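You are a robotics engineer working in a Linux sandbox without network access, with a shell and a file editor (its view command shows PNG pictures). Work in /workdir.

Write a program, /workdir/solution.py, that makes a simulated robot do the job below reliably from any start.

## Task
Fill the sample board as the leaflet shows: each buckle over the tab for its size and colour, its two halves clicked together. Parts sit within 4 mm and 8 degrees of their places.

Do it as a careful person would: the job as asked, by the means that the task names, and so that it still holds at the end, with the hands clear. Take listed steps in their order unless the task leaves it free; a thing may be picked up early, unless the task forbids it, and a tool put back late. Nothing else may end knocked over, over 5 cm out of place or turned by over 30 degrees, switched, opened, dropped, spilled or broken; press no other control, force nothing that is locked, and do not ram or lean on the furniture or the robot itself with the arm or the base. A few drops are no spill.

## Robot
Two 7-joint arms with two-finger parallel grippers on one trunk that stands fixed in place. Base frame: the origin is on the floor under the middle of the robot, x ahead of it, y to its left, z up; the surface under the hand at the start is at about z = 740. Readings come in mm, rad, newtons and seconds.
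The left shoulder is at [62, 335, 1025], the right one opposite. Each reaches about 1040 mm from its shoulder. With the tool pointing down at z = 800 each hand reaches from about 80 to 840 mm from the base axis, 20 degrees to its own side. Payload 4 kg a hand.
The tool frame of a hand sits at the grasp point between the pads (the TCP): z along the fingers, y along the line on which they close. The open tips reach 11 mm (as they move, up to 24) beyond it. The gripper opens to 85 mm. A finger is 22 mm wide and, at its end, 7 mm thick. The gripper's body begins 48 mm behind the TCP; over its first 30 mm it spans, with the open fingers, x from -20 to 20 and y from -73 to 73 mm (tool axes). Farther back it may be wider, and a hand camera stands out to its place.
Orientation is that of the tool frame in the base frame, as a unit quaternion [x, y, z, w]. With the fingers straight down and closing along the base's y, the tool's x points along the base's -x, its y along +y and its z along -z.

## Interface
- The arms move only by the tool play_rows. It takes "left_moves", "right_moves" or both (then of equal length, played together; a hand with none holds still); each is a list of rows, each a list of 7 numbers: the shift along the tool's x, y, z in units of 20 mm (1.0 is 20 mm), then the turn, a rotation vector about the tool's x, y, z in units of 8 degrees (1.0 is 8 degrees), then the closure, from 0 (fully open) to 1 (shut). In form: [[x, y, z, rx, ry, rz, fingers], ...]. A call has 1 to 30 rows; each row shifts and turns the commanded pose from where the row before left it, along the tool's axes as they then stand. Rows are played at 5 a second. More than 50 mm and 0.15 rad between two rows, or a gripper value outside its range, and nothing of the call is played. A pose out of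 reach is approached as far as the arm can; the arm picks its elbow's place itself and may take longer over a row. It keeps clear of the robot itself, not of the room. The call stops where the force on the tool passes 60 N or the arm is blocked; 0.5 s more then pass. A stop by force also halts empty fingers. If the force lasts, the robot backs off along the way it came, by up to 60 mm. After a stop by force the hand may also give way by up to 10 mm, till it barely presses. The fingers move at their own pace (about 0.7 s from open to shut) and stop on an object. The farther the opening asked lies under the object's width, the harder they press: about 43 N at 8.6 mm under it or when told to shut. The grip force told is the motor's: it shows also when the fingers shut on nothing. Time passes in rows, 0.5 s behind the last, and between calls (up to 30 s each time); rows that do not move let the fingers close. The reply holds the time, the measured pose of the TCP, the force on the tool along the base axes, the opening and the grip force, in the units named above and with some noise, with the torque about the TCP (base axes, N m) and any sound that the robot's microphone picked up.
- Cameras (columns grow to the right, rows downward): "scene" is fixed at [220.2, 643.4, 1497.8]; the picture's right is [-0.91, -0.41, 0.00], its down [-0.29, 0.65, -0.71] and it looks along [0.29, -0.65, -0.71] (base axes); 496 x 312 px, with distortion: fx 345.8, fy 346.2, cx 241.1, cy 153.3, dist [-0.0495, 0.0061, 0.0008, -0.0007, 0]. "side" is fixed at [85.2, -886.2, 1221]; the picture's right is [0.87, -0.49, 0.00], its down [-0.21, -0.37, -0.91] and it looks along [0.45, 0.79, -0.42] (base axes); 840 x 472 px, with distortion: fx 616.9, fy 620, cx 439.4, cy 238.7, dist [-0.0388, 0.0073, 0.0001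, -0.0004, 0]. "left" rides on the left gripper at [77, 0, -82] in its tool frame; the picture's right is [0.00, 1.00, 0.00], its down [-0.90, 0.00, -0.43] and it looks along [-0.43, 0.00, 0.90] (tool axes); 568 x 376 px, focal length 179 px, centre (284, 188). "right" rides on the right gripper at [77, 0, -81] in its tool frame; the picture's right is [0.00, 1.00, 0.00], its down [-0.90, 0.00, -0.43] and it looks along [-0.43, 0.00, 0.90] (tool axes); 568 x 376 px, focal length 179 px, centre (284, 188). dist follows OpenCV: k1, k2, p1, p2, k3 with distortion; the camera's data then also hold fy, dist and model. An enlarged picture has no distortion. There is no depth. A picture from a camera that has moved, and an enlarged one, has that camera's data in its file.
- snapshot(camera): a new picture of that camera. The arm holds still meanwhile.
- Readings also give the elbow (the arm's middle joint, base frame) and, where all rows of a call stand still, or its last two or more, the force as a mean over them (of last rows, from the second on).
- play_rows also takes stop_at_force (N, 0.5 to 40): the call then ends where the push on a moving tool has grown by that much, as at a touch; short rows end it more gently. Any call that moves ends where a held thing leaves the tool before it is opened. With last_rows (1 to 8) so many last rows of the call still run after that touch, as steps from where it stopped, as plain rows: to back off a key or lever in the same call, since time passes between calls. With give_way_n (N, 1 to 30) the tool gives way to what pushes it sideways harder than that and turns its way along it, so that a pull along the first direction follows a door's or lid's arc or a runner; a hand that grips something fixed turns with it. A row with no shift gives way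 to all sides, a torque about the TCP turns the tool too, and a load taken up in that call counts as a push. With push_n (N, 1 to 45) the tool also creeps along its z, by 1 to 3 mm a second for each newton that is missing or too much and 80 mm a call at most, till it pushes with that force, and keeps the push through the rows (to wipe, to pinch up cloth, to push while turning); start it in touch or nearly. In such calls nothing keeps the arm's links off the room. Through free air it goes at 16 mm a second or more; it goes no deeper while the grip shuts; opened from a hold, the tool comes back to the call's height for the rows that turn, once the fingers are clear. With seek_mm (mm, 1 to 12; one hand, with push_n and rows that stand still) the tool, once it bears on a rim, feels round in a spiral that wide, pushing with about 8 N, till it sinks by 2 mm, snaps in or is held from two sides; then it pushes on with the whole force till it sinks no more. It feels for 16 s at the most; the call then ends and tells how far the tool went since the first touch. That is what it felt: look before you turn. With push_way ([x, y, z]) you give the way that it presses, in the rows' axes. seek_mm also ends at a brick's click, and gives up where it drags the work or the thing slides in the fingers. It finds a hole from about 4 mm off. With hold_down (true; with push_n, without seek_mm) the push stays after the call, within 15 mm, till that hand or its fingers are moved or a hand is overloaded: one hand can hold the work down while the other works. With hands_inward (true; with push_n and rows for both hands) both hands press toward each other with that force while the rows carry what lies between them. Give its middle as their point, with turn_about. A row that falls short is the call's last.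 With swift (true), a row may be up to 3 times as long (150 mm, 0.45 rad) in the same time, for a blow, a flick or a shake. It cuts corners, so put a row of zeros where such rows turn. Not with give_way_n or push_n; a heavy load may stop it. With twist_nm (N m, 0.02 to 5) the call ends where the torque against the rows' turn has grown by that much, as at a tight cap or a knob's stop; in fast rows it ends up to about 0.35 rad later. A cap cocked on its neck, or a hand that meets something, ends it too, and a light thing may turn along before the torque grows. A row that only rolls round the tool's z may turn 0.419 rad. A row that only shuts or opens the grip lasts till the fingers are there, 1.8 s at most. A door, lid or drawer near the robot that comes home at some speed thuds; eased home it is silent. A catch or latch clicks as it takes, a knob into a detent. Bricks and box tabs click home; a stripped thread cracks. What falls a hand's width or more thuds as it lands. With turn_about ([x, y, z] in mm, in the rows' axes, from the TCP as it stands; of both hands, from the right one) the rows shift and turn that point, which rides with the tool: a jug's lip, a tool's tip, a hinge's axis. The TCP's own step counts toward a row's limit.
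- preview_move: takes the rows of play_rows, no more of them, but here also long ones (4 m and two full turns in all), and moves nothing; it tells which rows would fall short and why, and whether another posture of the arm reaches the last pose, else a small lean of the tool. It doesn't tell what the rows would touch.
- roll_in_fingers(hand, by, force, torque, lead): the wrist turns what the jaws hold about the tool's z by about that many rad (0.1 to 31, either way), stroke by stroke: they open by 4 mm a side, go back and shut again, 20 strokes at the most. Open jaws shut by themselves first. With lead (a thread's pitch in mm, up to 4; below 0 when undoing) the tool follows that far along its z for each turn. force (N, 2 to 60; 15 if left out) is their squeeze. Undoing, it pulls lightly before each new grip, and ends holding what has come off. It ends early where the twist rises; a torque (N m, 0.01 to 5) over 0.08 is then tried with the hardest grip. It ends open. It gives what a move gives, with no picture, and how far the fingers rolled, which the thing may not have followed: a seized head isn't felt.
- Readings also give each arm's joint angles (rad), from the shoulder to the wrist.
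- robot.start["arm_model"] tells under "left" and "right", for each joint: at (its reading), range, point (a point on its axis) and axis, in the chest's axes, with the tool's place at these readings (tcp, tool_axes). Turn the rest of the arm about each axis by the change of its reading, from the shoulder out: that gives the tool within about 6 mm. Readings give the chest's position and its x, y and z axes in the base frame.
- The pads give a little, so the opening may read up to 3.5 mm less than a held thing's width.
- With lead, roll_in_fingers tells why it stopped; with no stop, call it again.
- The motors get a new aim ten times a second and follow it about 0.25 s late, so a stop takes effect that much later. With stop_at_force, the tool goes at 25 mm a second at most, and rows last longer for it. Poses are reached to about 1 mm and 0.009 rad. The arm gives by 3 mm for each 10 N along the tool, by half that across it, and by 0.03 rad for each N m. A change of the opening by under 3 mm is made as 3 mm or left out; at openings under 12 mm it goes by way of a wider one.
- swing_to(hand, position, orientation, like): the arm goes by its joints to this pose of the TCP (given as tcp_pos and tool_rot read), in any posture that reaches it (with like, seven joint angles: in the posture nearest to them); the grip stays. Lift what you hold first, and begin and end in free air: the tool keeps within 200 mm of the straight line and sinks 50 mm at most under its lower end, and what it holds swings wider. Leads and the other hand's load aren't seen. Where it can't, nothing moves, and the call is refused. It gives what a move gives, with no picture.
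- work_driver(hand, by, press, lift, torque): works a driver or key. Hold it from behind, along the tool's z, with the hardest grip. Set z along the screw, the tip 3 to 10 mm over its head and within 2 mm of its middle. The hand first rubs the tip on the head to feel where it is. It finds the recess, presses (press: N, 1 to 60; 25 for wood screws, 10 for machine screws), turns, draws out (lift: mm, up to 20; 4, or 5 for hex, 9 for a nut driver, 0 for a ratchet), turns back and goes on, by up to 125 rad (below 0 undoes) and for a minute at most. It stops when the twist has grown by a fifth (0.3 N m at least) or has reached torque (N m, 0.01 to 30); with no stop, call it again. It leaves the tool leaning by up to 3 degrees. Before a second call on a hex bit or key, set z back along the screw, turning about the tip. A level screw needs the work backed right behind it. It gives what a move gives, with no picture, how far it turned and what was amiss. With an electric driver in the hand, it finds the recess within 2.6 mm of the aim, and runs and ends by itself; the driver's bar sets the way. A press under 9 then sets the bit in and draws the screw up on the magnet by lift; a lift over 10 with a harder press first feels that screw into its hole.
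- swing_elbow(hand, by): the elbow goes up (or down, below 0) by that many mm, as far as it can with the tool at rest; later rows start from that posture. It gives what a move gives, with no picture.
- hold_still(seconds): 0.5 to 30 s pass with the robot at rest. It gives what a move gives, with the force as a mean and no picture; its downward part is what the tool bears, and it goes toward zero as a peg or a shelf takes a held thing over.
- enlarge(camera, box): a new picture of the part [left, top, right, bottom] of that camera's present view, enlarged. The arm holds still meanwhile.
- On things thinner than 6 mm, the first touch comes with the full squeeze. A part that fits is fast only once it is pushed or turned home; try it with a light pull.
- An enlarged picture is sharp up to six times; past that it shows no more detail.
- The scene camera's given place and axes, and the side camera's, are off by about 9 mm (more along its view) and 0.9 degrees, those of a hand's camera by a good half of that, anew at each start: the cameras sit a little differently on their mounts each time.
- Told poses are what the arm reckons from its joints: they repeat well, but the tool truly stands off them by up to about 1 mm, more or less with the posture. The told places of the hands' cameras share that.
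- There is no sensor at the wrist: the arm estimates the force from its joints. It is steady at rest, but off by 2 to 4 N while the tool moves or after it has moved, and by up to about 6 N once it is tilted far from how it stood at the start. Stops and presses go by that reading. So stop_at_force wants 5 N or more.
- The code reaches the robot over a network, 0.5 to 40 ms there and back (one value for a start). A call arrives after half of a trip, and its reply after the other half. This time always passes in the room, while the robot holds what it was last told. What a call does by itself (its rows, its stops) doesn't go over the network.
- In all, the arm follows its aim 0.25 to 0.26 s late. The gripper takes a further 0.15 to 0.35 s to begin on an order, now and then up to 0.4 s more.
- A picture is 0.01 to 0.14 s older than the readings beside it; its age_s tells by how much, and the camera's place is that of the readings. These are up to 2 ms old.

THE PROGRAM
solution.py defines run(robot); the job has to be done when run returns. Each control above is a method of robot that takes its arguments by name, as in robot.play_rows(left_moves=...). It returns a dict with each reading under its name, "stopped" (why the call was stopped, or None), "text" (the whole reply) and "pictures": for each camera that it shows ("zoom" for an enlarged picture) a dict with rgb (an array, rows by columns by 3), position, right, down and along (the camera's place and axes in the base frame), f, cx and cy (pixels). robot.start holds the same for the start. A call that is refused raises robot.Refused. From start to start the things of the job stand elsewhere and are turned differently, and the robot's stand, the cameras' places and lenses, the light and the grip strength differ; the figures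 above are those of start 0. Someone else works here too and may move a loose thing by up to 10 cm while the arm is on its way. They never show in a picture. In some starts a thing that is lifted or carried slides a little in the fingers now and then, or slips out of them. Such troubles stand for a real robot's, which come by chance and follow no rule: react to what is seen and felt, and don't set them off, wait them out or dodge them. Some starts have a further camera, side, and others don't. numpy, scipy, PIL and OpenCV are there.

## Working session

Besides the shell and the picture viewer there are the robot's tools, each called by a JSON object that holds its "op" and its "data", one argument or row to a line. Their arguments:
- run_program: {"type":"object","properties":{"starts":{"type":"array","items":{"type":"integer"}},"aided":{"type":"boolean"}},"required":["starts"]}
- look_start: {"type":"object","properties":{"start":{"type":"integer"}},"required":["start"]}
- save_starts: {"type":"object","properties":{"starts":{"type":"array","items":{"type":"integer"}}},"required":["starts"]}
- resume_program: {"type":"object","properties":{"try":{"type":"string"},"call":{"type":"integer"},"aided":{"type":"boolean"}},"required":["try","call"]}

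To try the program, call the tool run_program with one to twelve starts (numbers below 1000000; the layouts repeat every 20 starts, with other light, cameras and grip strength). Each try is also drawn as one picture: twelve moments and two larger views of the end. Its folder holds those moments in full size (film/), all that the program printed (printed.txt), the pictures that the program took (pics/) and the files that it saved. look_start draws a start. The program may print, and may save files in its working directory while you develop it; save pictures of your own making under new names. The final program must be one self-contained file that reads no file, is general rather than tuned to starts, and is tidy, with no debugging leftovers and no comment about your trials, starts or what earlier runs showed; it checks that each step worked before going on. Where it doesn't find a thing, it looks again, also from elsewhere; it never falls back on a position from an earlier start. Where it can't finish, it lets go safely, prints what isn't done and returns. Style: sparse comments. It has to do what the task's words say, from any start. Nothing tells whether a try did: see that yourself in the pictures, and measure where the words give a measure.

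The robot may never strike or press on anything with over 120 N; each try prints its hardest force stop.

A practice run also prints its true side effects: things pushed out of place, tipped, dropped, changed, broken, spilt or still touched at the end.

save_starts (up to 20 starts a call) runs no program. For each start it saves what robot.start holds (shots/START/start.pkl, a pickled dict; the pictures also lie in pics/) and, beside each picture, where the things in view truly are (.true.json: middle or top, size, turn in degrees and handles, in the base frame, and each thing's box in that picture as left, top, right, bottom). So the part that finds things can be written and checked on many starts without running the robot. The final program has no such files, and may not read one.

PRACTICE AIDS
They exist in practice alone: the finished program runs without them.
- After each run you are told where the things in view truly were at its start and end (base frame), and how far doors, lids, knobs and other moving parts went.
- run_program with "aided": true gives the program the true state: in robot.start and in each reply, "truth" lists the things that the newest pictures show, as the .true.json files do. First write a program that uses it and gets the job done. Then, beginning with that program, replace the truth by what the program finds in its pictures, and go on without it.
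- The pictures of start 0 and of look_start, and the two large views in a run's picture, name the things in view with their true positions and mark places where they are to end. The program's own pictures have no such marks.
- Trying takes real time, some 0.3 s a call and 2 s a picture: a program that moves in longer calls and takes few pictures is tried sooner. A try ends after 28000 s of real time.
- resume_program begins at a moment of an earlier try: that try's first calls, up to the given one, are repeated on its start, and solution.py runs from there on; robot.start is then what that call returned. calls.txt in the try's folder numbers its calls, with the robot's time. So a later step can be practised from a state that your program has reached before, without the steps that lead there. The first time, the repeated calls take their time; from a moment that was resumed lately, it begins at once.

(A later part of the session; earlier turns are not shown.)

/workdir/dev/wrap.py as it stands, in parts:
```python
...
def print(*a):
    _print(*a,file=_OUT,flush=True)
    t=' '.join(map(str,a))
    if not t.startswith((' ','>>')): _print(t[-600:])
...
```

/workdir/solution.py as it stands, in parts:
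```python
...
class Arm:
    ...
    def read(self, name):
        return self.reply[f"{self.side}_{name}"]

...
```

View /workdir/runs/030_start501/film.png

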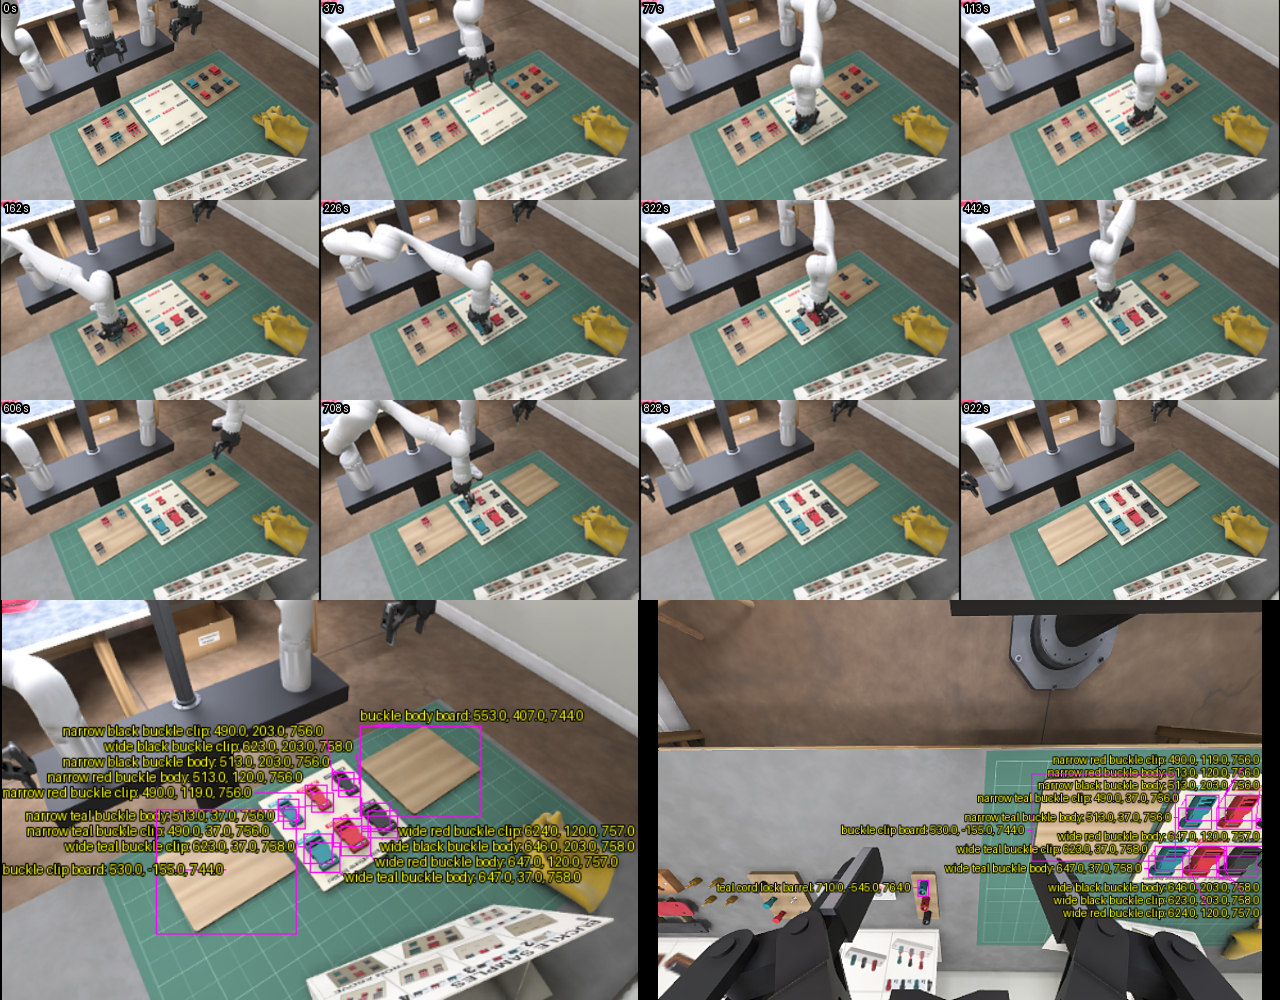

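{"op": "run_program", "data": {
  "starts": [510,511,512,513,514,515,516,517,518,519],
  "aided": false
}}

```text
start 510: the program ran to its end; ended at 806 s after 498 calls; force stops 0; side effects: none; picture: runs/031_start510/film.png
truly, at the start (base frame, mm): wide black buckle body middle [547.0, 355.0, 755.0], turned -90.0 degrees; wide red buckle body middle [449.0, 437.0, 755.0], turned -90.0 degrees; wide teal buckle body middle [449.0, 273.0, 755.0], turned -90.0 degrees; narrow black buckle body middle [445.0, 355.0, 754.0], turned -90.0 degrees; narrow red buckle body middle [543.0, 273.0, 754.0], turned -90.0 degrees; narrow teal buckle body middle [543.0, 437.0, 754.0], turned -90.0 degrees; wide black buckle clip middle [438.0, -297.0, 755.0], turned -89.0 degrees; wide red buckle clip middle [537.0, -131.0, 755.0], turned -89.0 degrees; wide teal buckle clip middle [538.0, -213.0, 755.0], turned -89.0 degrees; narrow black buckle clip middle [537.0, -295.0, 754.0], turned -89.0 degrees; narrow red buckle clip middle [433.0, -215.0, 754.0], turned -89.0 degrees; narrow teal buckle clip middle [431.0, -133.0, 754.0], turned -89.0 degrees; buckle clip board middle [488.0, -214.0, 744.0], turned -89.0 degrees; buckle sample board middle [515.0, 70.0, 751.0], turned -90.0 degrees; buckle body board middle [495.0, 355.0, 744.0], turned -90.0 degrees
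truly, at the end (base frame, mm): wide black buckle body middle [597.0, 153.0, 758.0], turned -90.0 degrees; wide red buckle body middle [597.0, 71.0, 758.0], turned -90.0 degrees; wide teal buckle body middle [597.0, -13.0, 757.0], turned -90.0 degrees; narrow black buckle body middle [463.0, 153.0, 756.0], turned -91.0 degrees; narrow red buckle body middle [464.0, 69.0, 756.0], turned -90.0 degrees; narrow teal buckle body middle [463.0, -13.0, 756.0], turned -90.0 degrees; wide black buckle clip middle [573.0, 153.0, 758.0], turned -90.0 degrees; wide red buckle clip middle [573.0, 71.0, 758.0], turned -90.0 degrees; wide teal buckle clip middle [573.0, -13.0, 757.0], turned -90.0 degrees; narrow black buckle clip middle [440.0, 153.0, 756.0], turned -91.0 degrees; narrow red buckle clip middle [440.0, 69.0, 756.0], turned -90.0 degrees; narrow teal buckle clip middle [440.0, -13.0, 756.0], turned -90.0 degrees; buckle body board middle [495.0, 355.0, 744.0], turned -90.0 degrees; buckle clip board middle [488.0, -214.0, 744.0], turned -89.0 degrees; teal cord lock barrel middle [660.0, -595.0, 764.0], turned -90.0 degrees
All six buckles are on their tabs and closed.

start 511: the program ran to its end; ended at 765 s after 504 calls; force stops 0; side effects: none; picture: runs/031_start511/film.png
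truly, at the start (base frame, mm): wide black buckle body middle [547.0, 255.0, 755.0], turned -90.0 degrees; wide red buckle body middle [449.0, 337.0, 755.0], turned -90.0 degrees; wide teal buckle body middle [449.0, 173.0, 755.0], turned -90.0 degrees; narrow black buckle body middle [445.0, 255.0, 754.0], turned -90.0 degrees; narrow red buckle body middle [543.0, 173.0, 754.0], turned -90.0 degrees; narrow teal buckle body middle [543.0, 337.0, 754.0], turned -90.0 degrees; wide black buckle clip middle [425.0, -391.0, 755.0], turned -89.0 degrees; wide red buckle clip middle [524.0, -225.0, 755.0], turned -89.0 degrees; wide teal buckle clip middle [526.0, -307.0, 755.0], turned -89.0 degrees; narrow black buckle clip middle [524.0, -389.0, 754.0], turned -89.0 degrees; narrow red buckle clip middle [420.0, -309.0, 754.0], turned -89.0 degrees; narrow teal buckle clip middle [419.0, -227.0, 754.0], turned -89.0 degrees; buckle clip board middle [475.0, -308.0, 744.0], turned -89.0 degrees; buckle body board middle [495.0, 255.0, 744.0], turned -90.0 degrees; buckle sample board middle [515.0, -30.0, 751.0], turned -90.0 degrees
truly, at the end (base frame, mm): wide black buckle body middle [596.0, 53.0, 758.0], turned -89.0 degrees; wide red buckle body middle [596.0, -30.0, 757.0], turned -90.0 degrees; wide teal buckle body middle [597.0, -113.0, 757.0], turned -90.0 degrees; narrow black buckle body middle [463.0, 53.0, 756.0], turned -90.0 degrees; narrow red buckle body middle [463.0, -30.0, 756.0], turned -90.0 degrees; narrow teal buckle body middle [463.0, -113.0, 756.0], turned -90.0 degrees; wide black buckle clip middle [573.0, 53.0, 758.0], turned -89.0 degrees; wide red buckle clip middle [573.0, -30.0, 757.0], turned -90.0 degrees; wide teal buckle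 clip middle [574.0, -113.0, 757.0], turned -90.0 degrees; narrow black buckle clip middle [440.0, 53.0, 756.0], turned -90.0 degrees; narrow red buckle clip middle [440.0, -29.0, 756.0], turned -90.0 degrees; narrow teal buckle clip middle [440.0, -113.0, 756.0], turned -90.0 degrees; buckle clip board middle [475.0, -308.0, 744.0], turned -89.0 degrees; buckle body board middle [495.0, 255.0, 744.0], turned -90.0 degrees
All six buckles are on their tabs and closed.

start 512: the program ran to its end; ended at 741 s after 488 calls; force stops 0; side effects: none; picture: runs/031_start512/film.png
truly, at the start (base frame, mm): wide black buckle body middle [655.0, 407.0, 755.0], turned -96.0 degrees; wide red buckle body middle [566.0, 498.0, 755.0], turned -96.0 degrees; wide teal buckle body middle [550.0, 335.0, 755.0], turned -96.0 degrees; narrow black buckle body middle [554.0, 417.0, 754.0], turned -96.0 degrees; narrow red buckle body middle [644.0, 326.0, 754.0], turned -96.0 degrees; narrow teal buckle body middle [660.0, 489.0, 754.0], turned -96.0 degrees; wide black buckle clip middle [522.0, -247.0, 755.0], turned -89.0 degrees; wide red buckle clip middle [621.0, -82.0, 755.0], turned -89.0 degrees; wide teal buckle clip middle [623.0, -164.0, 755.0], turned -89.0 degrees; narrow black buckle clip middle [620.0, -246.0, 754.0], turned -89.0 degrees; narrow red buckle clip middle [517.0, -165.0, 754.0], turned -89.0 degrees; narrow teal buckle clip middle [516.0, -83.0, 754.0], turned -89.0 degrees; buckle body board middle [604.0, 412.0, 744.0], turned -96.0 degrees; buckle sample board middle [615.0, 120.0, 751.0], turned -90.0 degrees; buckle clip board middle [572.0, -164.0, 744.0], turned -89.0 degrees
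truly, at the end (base frame, mm): wide black buckle body middle [696.0, 203.0, 757.0], turned -90.0 degrees; wide red buckle body middle [697.0, 119.0, 758.0], turned -90.0 degrees; wide teal buckle body middle [697.0, 37.0, 757.0], turned -90.0 degrees; narrow black buckle body middle [563.0, 203.0, 756.0], turned -90.0 degrees; narrow red buckle body middle [563.0, 121.0, 756.0], turned -90.0 degrees; narrow teal buckle body middle [564.0, 37.0, 756.0], turned -91.0 degrees; wide black buckle clip middle [673.0, 202.0, 757.0], turned -90.0 degrees; wide red buckle clip middle [674.0, 119.0, 758.0], turned -90.0 degrees; wide teal buckle clip middle [674.0, 36.0, 757.0], turned -90.0 degrees; narrow black buckle clip middle [540.0, 203.0, 756.0], turned -90.0 degrees; narrow red buckle clip middle [540.0, 121.0, 756.0], turned -90.0 degrees; narrow teal buckle clip middle [540.0, 37.0, 756.0], turned -91.0 degrees; buckle body board middle [604.0, 412.0, 744.0], turned -96.0 degrees; buckle clip board middle [572.0, -164.0, 744.0], turned -89.0 degrees
All six buckles are on their tabs and closed.

start 513: the program ran to its end; ended at 798 s after 508 calls; force stops 0; side effects: none; picture: runs/031_start513/film.png
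truly, at the start (base frame, mm): wide black buckle body middle [597.0, 405.0, 755.0], turned -90.0 degrees; wide red buckle body middle [499.0, 487.0, 755.0], turned -90.0 degrees; wide teal buckle body middle [499.0, 323.0, 755.0], turned -90.0 degrees; narrow black buckle body middle [495.0, 405.0, 754.0], turned -90.0 degrees; narrow red buckle body middle [593.0, 323.0, 754.0], turned -90.0 degrees; narrow teal buckle body middle [593.0, 487.0, 754.0], turned -90.0 degrees; wide black buckle clip middle [494.0, -247.0, 755.0], turned -90.0 degrees; wide red buckle clip middle [596.0, -83.0, 755.0], turned -90.0 degrees; wide teal buckle clip middle [596.0, -165.0, 755.0], turned -90.0 degrees; narrow black buckle clip middle [592.0, -247.0, 754.0], turned -90.0 degrees; narrow red buckle clip middle [490.0, -165.0, 754.0], turned -90.0 degrees; narrow teal buckle clip middle [490.0, -83.0, 754.0], turned -90.0 degrees; buckle clip board middle [545.0, -165.0, 744.0], turned -90.0 degrees; buckle body board middle [545.0, 405.0, 744.0], turned -90.0 degrees; buckle sample board middle [565.0, 120.0, 751.0], turned -90.0 degrees
truly, at the end (base frame, mm): wide black buckle body middle [647.0, 203.0, 758.0], turned -90.0 degrees; wide red buckle body middle [647.0, 119.0, 758.0], turned -90.0 degrees; wide teal buckle body middle [647.0, 37.0, 757.0], turned -91.0 degrees; narrow black buckle body middle [514.0, 203.0, 756.0], turned -90.0 degrees; narrow red buckle body middle [512.0, 119.0, 756.0], turned -90.0 degrees; narrow teal buckle body middle [514.0, 36.0, 756.0], turned -90.0 degrees; wide black buckle clip middle [624.0, 203.0, 758.0], turned -90.0 degrees; wide red buckle clip middle [623.0, 119.0, 758.0], turned -90.0 degrees; wide teal buckle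 clip middle [623.0, 38.0, 757.0], turned -91.0 degrees; narrow black buckle clip middle [490.0, 203.0, 756.0], turned -90.0 degrees; narrow red buckle clip middle [489.0, 119.0, 756.0], turned -90.0 degrees; narrow teal buckle clip middle [490.0, 36.0, 756.0], turned -90.0 degrees; buckle body board middle [545.0, 405.0, 744.0], turned -90.0 degrees; teal cord lock barrel middle [710.0, -545.0, 764.0], turned -90.0 degrees; buckle clip board middle [545.0, -165.0, 744.0], turned -90.0 degrees
Trying again: stopped in row 18 (left hand): the held thing left the tool; the commanded pose is now the measured one
Trying again: stopped in row 16 (left hand): the held thing left the tool; the commanded pose is now the measured one
All six buckles are on their tabs and closed.

start 514: the program ran to its end; ended at 687 s after 455 calls; force stops 0; side effects: none; picture: runs/031_start514/film.png
truly, at the start (base frame, mm): wide black buckle body middle [454.0, 311.0, 755.0], turned -88.0 degrees; wide red buckle body middle [353.0, 391.0, 755.0], turned -88.0 degrees; wide teal buckle body middle [358.0, 227.0, 755.0], turned -88.0 degrees; narrow black buckle body middle [352.0, 308.0, 754.0], turned -88.0 degrees; narrow red buckle body middle [452.0, 229.0, 754.0], turned -88.0 degrees; narrow teal buckle body middle [448.0, 393.0, 754.0], turned -88.0 degrees; wide black buckle clip middle [307.0, -340.0, 755.0], turned -94.0 degrees; wide red buckle clip middle [421.0, -184.0, 755.0], turned -94.0 degrees; wide teal buckle clip middle [415.0, -266.0, 755.0], turned -94.0 degrees; narrow black buckle clip middle [405.0, -347.0, 754.0], turned -94.0 degrees; narrow red buckle clip middle [309.0, -258.0, 754.0], turned -94.0 degrees; narrow teal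 buckle clip middle [315.0, -176.0, 754.0], turned -94.0 degrees; buckle clip board middle [364.0, -262.0, 744.0], turned -94.0 degrees; buckle sample board middle [415.0, 20.0, 751.0], turned -90.0 degrees; buckle body board middle [402.0, 310.0, 744.0], turned -88.0 degrees; leaflet middle [748.0, 18.0, 873.0], turned -103.0 degrees
truly, at the end (base frame, mm): wide black buckle body middle [497.0, 103.0, 757.0], turned -90.0 degrees; wide red buckle body middle [497.0, 19.0, 757.0], turned -90.0 degrees; wide teal buckle body middle [496.0, -63.0, 757.0], turned -90.0 degrees; narrow black buckle body middle [363.0, 103.0, 756.0], turned -89.0 degrees; narrow red buckle body middle [364.0, 20.0, 756.0], turned -90.0 degrees; narrow teal buckle body middle [363.0, -63.0, 756.0], turned -90.0 degrees; wide black buckle clip middle [473.0, 103.0, 757.0], turned -90.0 degrees; wide red buckle clip middle [474.0, 19.0, 757.0], turned -90.0 degrees; wide teal buckle clip middle [473.0, -63.0, 757.0], turned -90.0 degrees; narrow black buckle clip middle [340.0, 102.0, 756.0], turned -89.0 degrees; narrow red buckle clip middle [340.0, 20.0, 756.0], turned -90.0 degrees; narrow teal buckle clip middle [340.0, -63.0, 756.0], turned -90.0 degrees; buckle body board middle [402.0, 310.0, 744.0], turned -88.0 degrees; buckle clip board middle [364.0, -262.0, 744.0], turned -94.0 degrees; teal cord lock barrel middle [560.0, -645.0, 764.0], turned -90.0 degrees; red cord lock barrel middle [620.0, -645.0, 764.0], turned -90.0 degrees
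All six buckles are on their tabs and closed.

start 515: the program ran to its end; ended at 778 s after 505 calls; force stops 0; side effects: none; picture: runs/031_start515/film.png
truly, at the start (base frame, mm): wide black buckle body middle [609.0, 258.0, 755.0], turned -89.0 degrees; wide red buckle body middle [510.0, 339.0, 755.0], turned -89.0 degrees; wide teal buckle body middle [512.0, 175.0, 755.0], turned -89.0 degrees; narrow black buckle body middle [508.0, 257.0, 754.0], turned -89.0 degrees; narrow red buckle body middle [607.0, 176.0, 754.0], turned -89.0 degrees; narrow teal buckle body middle [605.0, 340.0, 754.0], turned -89.0 degrees; wide black buckle clip middle [478.0, -386.0, 755.0], turned -93.0 degrees; wide red buckle clip middle [589.0, -227.0, 755.0], turned -93.0 degrees; wide teal buckle clip middle [584.0, -309.0, 755.0], turned -93.0 degrees; narrow black buckle clip middle [577.0, -391.0, 754.0], turned -93.0 degrees; narrow red buckle clip middle [479.0, -304.0, 754.0], turned -93.0 degrees; narrow teal buckle clip middle [483.0, -222.0, 754.0], turned -93.0 degrees; buckle body board middle [557.0, 257.0, 744.0], turned -89.0 degrees; buckle sample board middle [565.0, -30.0, 751.0], turned -90.0 degrees; buckle clip board middle [534.0, -306.0, 744.0], turned -93.0 degrees
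truly, at the end (base frame, mm): wide black buckle body middle [647.0, 53.0, 758.0], turned -90.0 degrees; wide red buckle body middle [647.0, -30.0, 758.0], turned -90.0 degrees; wide teal buckle body middle [646.0, -113.0, 758.0], turned -90.0 degrees; narrow black buckle body middle [513.0, 53.0, 756.0], turned -90.0 degrees; narrow red buckle body middle [514.0, -30.0, 756.0], turned -90.0 degrees; narrow teal buckle body middle [513.0, -113.0, 756.0], turned -90.0 degrees; wide black buckle clip middle [623.0, 53.0, 758.0], turned -90.0 degrees; wide red buckle clip middle [623.0, -30.0, 758.0], turned -90.0 degrees; wide teal buckle clip middle [623.0, -113.0, 758.0], turned -90.0 degrees; narrow black buckle clip middle [490.0, 53.0, 756.0], turned -90.0 degrees; narrow red buckle clip middle [490.0, -30.0, 756.0], turned -90.0 degrees; narrow teal buckle clip middle [489.0, -113.0, 756.0], turned -90.0 degrees; buckle clip board middle [534.0, -306.0, 744.0], turned -93.0 degrees; buckle body board middle [557.0, 257.0, 744.0], turned -89.0 degrees
Trying again: stopped in row 21 (left hand): the held thing left the tool; the commanded pose is now the measured one
All six buckles are on their tabs and closed.

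start 516: the program ran to its end; ended at 829 s after 535 calls; force stops 0; side effects: none; picture: runs/031_start516/film.png
truly, at the start (base frame, mm): wide black buckle body middle [447.0, 205.0, 755.0], turned -90.0 degrees; wide red buckle body middle [349.0, 287.0, 755.0], turned -90.0 degrees; wide teal buckle body middle [349.0, 123.0, 755.0], turned -90.0 degrees; narrow black buckle body middle [345.0, 205.0, 754.0], turned -90.0 degrees; narrow red buckle body middle [443.0, 123.0, 754.0], turned -90.0 degrees; narrow teal buckle body middle [443.0, 287.0, 754.0], turned -90.0 degrees; wide black buckle clip middle [291.0, -443.0, 755.0], turned -91.0 degrees; wide red buckle clip middle [397.0, -281.0, 755.0], turned -91.0 degrees; wide teal buckle clip middle [395.0, -363.0, 755.0], turned -91.0 degrees; narrow black buckle clip middle [390.0, -445.0, 754.0], turned -91.0 degrees; narrow red buckle clip middle [289.0, -361.0, 754.0], turned -91.0 degrees; narrow teal buckle clip middle [291.0, -279.0, 754.0], turned -91.0 degrees; buckle sample board middle [415.0, -80.0, 751.0], turned -90.0 degrees; buckle body board middle [395.0, 205.0, 744.0], turned -90.0 degrees; buckle clip board middle [344.0, -362.0, 744.0], turned -91.0 degrees; leaflet middle [765.0, -179.0, 873.0], turned -83.0 degrees
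truly, at the end (base frame, mm): wide black buckle body middle [496.0, 4.0, 758.0], turned -90.0 degrees; wide red buckle body middle [496.0, -79.0, 757.0], turned -90.0 degrees; wide teal buckle body middle [497.0, -163.0, 757.0], turned -89.0 degrees; narrow black buckle body middle [363.0, 4.0, 756.0], turned -91.0 degrees; narrow red buckle body middle [363.0, -80.0, 756.0], turned -90.0 degrees; narrow teal buckle body middle [363.0, -163.0, 756.0], turned -90.0 degrees; wide black buckle clip middle [473.0, 4.0, 758.0], turned -90.0 degrees; wide red buckle clip middle [473.0, -79.0, 757.0], turned -90.0 degrees; wide teal buckle clip middle [473.0, -163.0, 757.0], turned -89.0 degrees; narrow black buckle clip middle [339.0, 4.0, 756.0], turned -91.0 degrees; narrow red buckle clip middle [339.0, -80.0, 756.0], turned -90.0 degrees; narrow teal buckle clip middle [340.0, -163.0, 756.0], turned -90.0 degrees; buckle clip board middle [344.0, -362.0, 744.0], turned -91.0 degrees; buckle body board middle [395.0, 205.0, 744.0], turned -90.0 degrees; teal cord lock barrel middle [560.0, -745.0, 764.0], turned -90.0 degrees
Trying again: stopped in row 18 (left hand): the held thing left the tool; the commanded pose is now the measured one
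All six buckles are on their tabs and closed.

start 517: the program ran to its end; ended at 741 s after 469 calls; force stops 0; side effects: none; picture: runs/031_start517/film.png
truly, at the start (base frame, mm): wide black buckle body middle [497.0, 345.0, 755.0], turned -92.0 degrees; wide red buckle body middle [402.0, 430.0, 755.0], turned -92.0 degrees; wide teal buckle body middle [397.0, 266.0, 755.0], turned -92.0 degrees; narrow black buckle body middle [396.0, 348.0, 754.0], turned -92.0 degrees; narrow red buckle body middle [491.0, 263.0, 754.0], turned -92.0 degrees; narrow teal buckle body middle [496.0, 427.0, 754.0], turned -92.0 degrees; wide black buckle clip middle [394.0, -297.0, 755.0], turned -90.0 degrees; wide red buckle clip middle [496.0, -133.0, 755.0], turned -90.0 degrees; wide teal buckle clip middle [496.0, -215.0, 755.0], turned -90.0 degrees; narrow black buckle clip middle [492.0, -297.0, 754.0], turned -90.0 degrees; narrow red buckle clip middle [390.0, -215.0, 754.0], turned -90.0 degrees; narrow teal buckle clip middle [390.0, -133.0, 754.0], turned -90.0 degrees; buckle body board middle [445.0, 347.0, 744.0], turned -92.0 degrees; buckle clip board middle [445.0, -215.0, 744.0], turned -90.0 degrees; buckle sample board middle [465.0, 70.0, 751.0], turned -90.0 degrees; leaflet middle [837.0, -22.0, 873.0], turned -95.0 degrees
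truly, at the end (base frame, mm): wide black buckle body middle [547.0, 153.0, 758.0], turned -90.0 degrees; wide red buckle body middle [547.0, 69.0, 758.0], turned -90.0 degrees; wide teal buckle body middle [546.0, -13.0, 757.0], turned -90.0 degrees; narrow black buckle body middle [413.0, 153.0, 756.0], turned -90.0 degrees; narrow red buckle body middle [413.0, 71.0, 756.0], turned -90.0 degrees; narrow teal buckle body middle [413.0, -13.0, 756.0], turned -89.0 degrees; wide black buckle clip middle [523.0, 153.0, 758.0], turned -90.0 degrees; wide red buckle clip middle [523.0, 69.0, 758.0], turned -90.0 degrees; wide teal buckle clip middle [523.0, -12.0, 757.0], turned -90.0 degrees; narrow black buckle clip middle [389.0, 153.0, 756.0], turned -90.0 degrees; narrow red buckle clip middle [389.0, 71.0, 756.0], turned -90.0 degrees; narrow teal buckle clip middle [389.0, -14.0, 756.0], turned -89.0 degrees; buckle body board middle [445.0, 347.0, 744.0], turned -92.0 degrees; buckle clip board middle [445.0, -215.0, 744.0], turned -90.0 degrees; teal cord lock barrel middle [610.0, -595.0, 764.0], turned -90.0 degrees; red cord lock barrel middle [670.0, -595.0, 764.0], turned -90.0 degrees
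All six buckles are on their tabs and closed.

start 518: the program ran to its end; ended at 716 s after 466 calls; force stops 0; side effects: none; picture: runs/031_start518/film.png
truly, at the start (base frame, mm): wide black buckle body middle [556.0, 305.0, 755.0], turned -86.0 degrees; wide red buckle body middle [452.0, 379.0, 755.0], turned -86.0 degrees; wide teal buckle body middle [464.0, 216.0, 755.0], turned -86.0 degrees; narrow black buckle body middle [455.0, 297.0, 754.0], turned -86.0 degrees; narrow red buckle body middle [558.0, 223.0, 754.0], turned -86.0 degrees; narrow teal buckle body middle [547.0, 386.0, 754.0], turned -86.0 degrees; wide black buckle clip middle [446.0, -339.0, 755.0], turned -91.0 degrees; wide red buckle clip middle [551.0, -176.0, 755.0], turned -91.0 degrees; wide teal buckle clip middle [549.0, -258.0, 755.0], turned -91.0 degrees; narrow black buckle clip middle [544.0, -340.0, 754.0], turned -91.0 degrees; narrow red buckle clip middle [444.0, -257.0, 754.0], turned -91.0 degrees; narrow teal buckle clip middle [445.0, -175.0, 754.0], turned -91.0 degrees; buckle body board middle [504.0, 301.0, 744.0], turned -86.0 degrees; buckle clip board middle [499.0, -258.0, 744.0], turned -91.0 degrees; buckle sample board middle [515.0, 20.0, 751.0], turned -90.0 degrees
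truly, at the end (base frame, mm): wide black buckle body middle [597.0, 103.0, 757.0], turned -90.0 degrees; wide red buckle body middle [596.0, 20.0, 758.0], turned -90.0 degrees; wide teal buckle body middle [596.0, -63.0, 757.0], turned -89.0 degrees; narrow black buckle body middle [463.0, 103.0, 756.0], turned -90.0 degrees; narrow red buckle body middle [462.0, 20.0, 756.0], turned -90.0 degrees; narrow teal buckle body middle [463.0, -63.0, 756.0], turned -90.0 degrees; wide black buckle clip middle [573.0, 103.0, 757.0], turned -90.0 degrees; wide red buckle clip middle [573.0, 20.0, 758.0], turned -90.0 degrees; wide teal buckle clip middle [573.0, -64.0, 757.0], turned -89.0 degrees; narrow black buckle clip middle [440.0, 103.0, 756.0], turned -90.0 degrees; narrow red buckle clip middle [439.0, 20.0, 756.0], turned -90.0 degrees; narrow teal buckle clip middle [439.0, -63.0, 756.0], turned -90.0 degrees; buckle body board middle [504.0, 301.0, 744.0], turned -86.0 degrees; buckle clip board middle [499.0, -258.0, 744.0], turned -91.0 degrees; teal cord lock barrel middle [660.0, -645.0, 764.0], turned -90.0 degrees
All six buckles are on their tabs and closed.

start 519: the program ran to its end; ended at 743 s after 480 calls; force stops 0; side effects: none; picture: runs/031_start519/film.png
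truly, at the start (base frame, mm): wide black buckle body middle [546.0, 348.0, 755.0], turned -91.0 degrees; wide red buckle body middle [450.0, 431.0, 755.0], turned -91.0 degrees; wide teal buckle body middle [447.0, 267.0, 755.0], turned -91.0 degrees; narrow black buckle body middle [445.0, 350.0, 754.0], turned -91.0 degrees; narrow red buckle body middle [541.0, 266.0, 754.0], turned -91.0 degrees; narrow teal buckle body middle [544.0, 430.0, 754.0], turned -91.0 degrees; wide black buckle clip middle [428.0, -291.0, 755.0], turned -91.0 degrees; wide red buckle clip middle [534.0, -129.0, 755.0], turned -91.0 degrees; wide teal buckle clip middle [532.0, -211.0, 755.0], turned -91.0 degrees; narrow black buckle clip middle [526.0, -293.0, 754.0], turned -91.0 degrees; narrow red buckle clip middle [426.0, -209.0, 754.0], turned -91.0 degrees; narrow teal buckle clip middle [428.0, -127.0, 754.0], turned -91.0 degrees; buckle clip board middle [481.0, -210.0, 744.0], turned -91.0 degrees; buckle body board middle [494.0, 349.0, 744.0], turned -91.0 degrees; buckle sample board middle [515.0, 70.0, 751.0], turned -90.0 degrees; leaflet middle [803.0, 18.0, 873.0], turned -87.0 degrees
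truly, at the end (base frame, mm): wide black buckle body middle [596.0, 153.0, 757.0], turned -90.0 degrees; wide red buckle body middle [597.0, 70.0, 757.0], turned -89.0 degrees; wide teal buckle body middle [595.0, -13.0, 758.0], turned -90.0 degrees; narrow black buckle body middle [463.0, 153.0, 756.0], turned -90.0 degrees; narrow red buckle body middle [464.0, 70.0, 756.0], turned -90.0 degrees; narrow teal buckle body middle [463.0, -13.0, 756.0], turned -90.0 degrees; wide black buckle clip middle [573.0, 153.0, 757.0], turned -90.0 degrees; wide red buckle clip middle [573.0, 70.0, 757.0], turned -89.0 degrees; wide teal buckle clip middle [572.0, -13.0, 758.0], turned -90.0 degrees; narrow black buckle clip middle [439.0, 153.0, 756.0], turned -90.0 degrees; narrow red buckle clip middle [440.0, 70.0, 756.0], turned -90.0 degrees; narrow teal buckle clip middle [440.0, -13.0, 756.0], turned -90.0 degrees; buckle body board middle [494.0, 349.0, 744.0], turned -91.0 degrees; buckle clip board middle [481.0, -210.0, 744.0], turned -91.0 degrees; teal cord lock barrel middle [660.0, -595.0, 764.0], turned -90.0 degrees
All six buckles are on their tabs and closed.
```

```bash
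cd /workdir && md5sum solution.py && python3 -c "import ast;ast.parse(open('solution.py').read());print('parses')" && wc -l solution.py
```

```text
5642e02b4bf1f3060bbe97d32d55ea17  solution.py
parses
1312 solution.py
```

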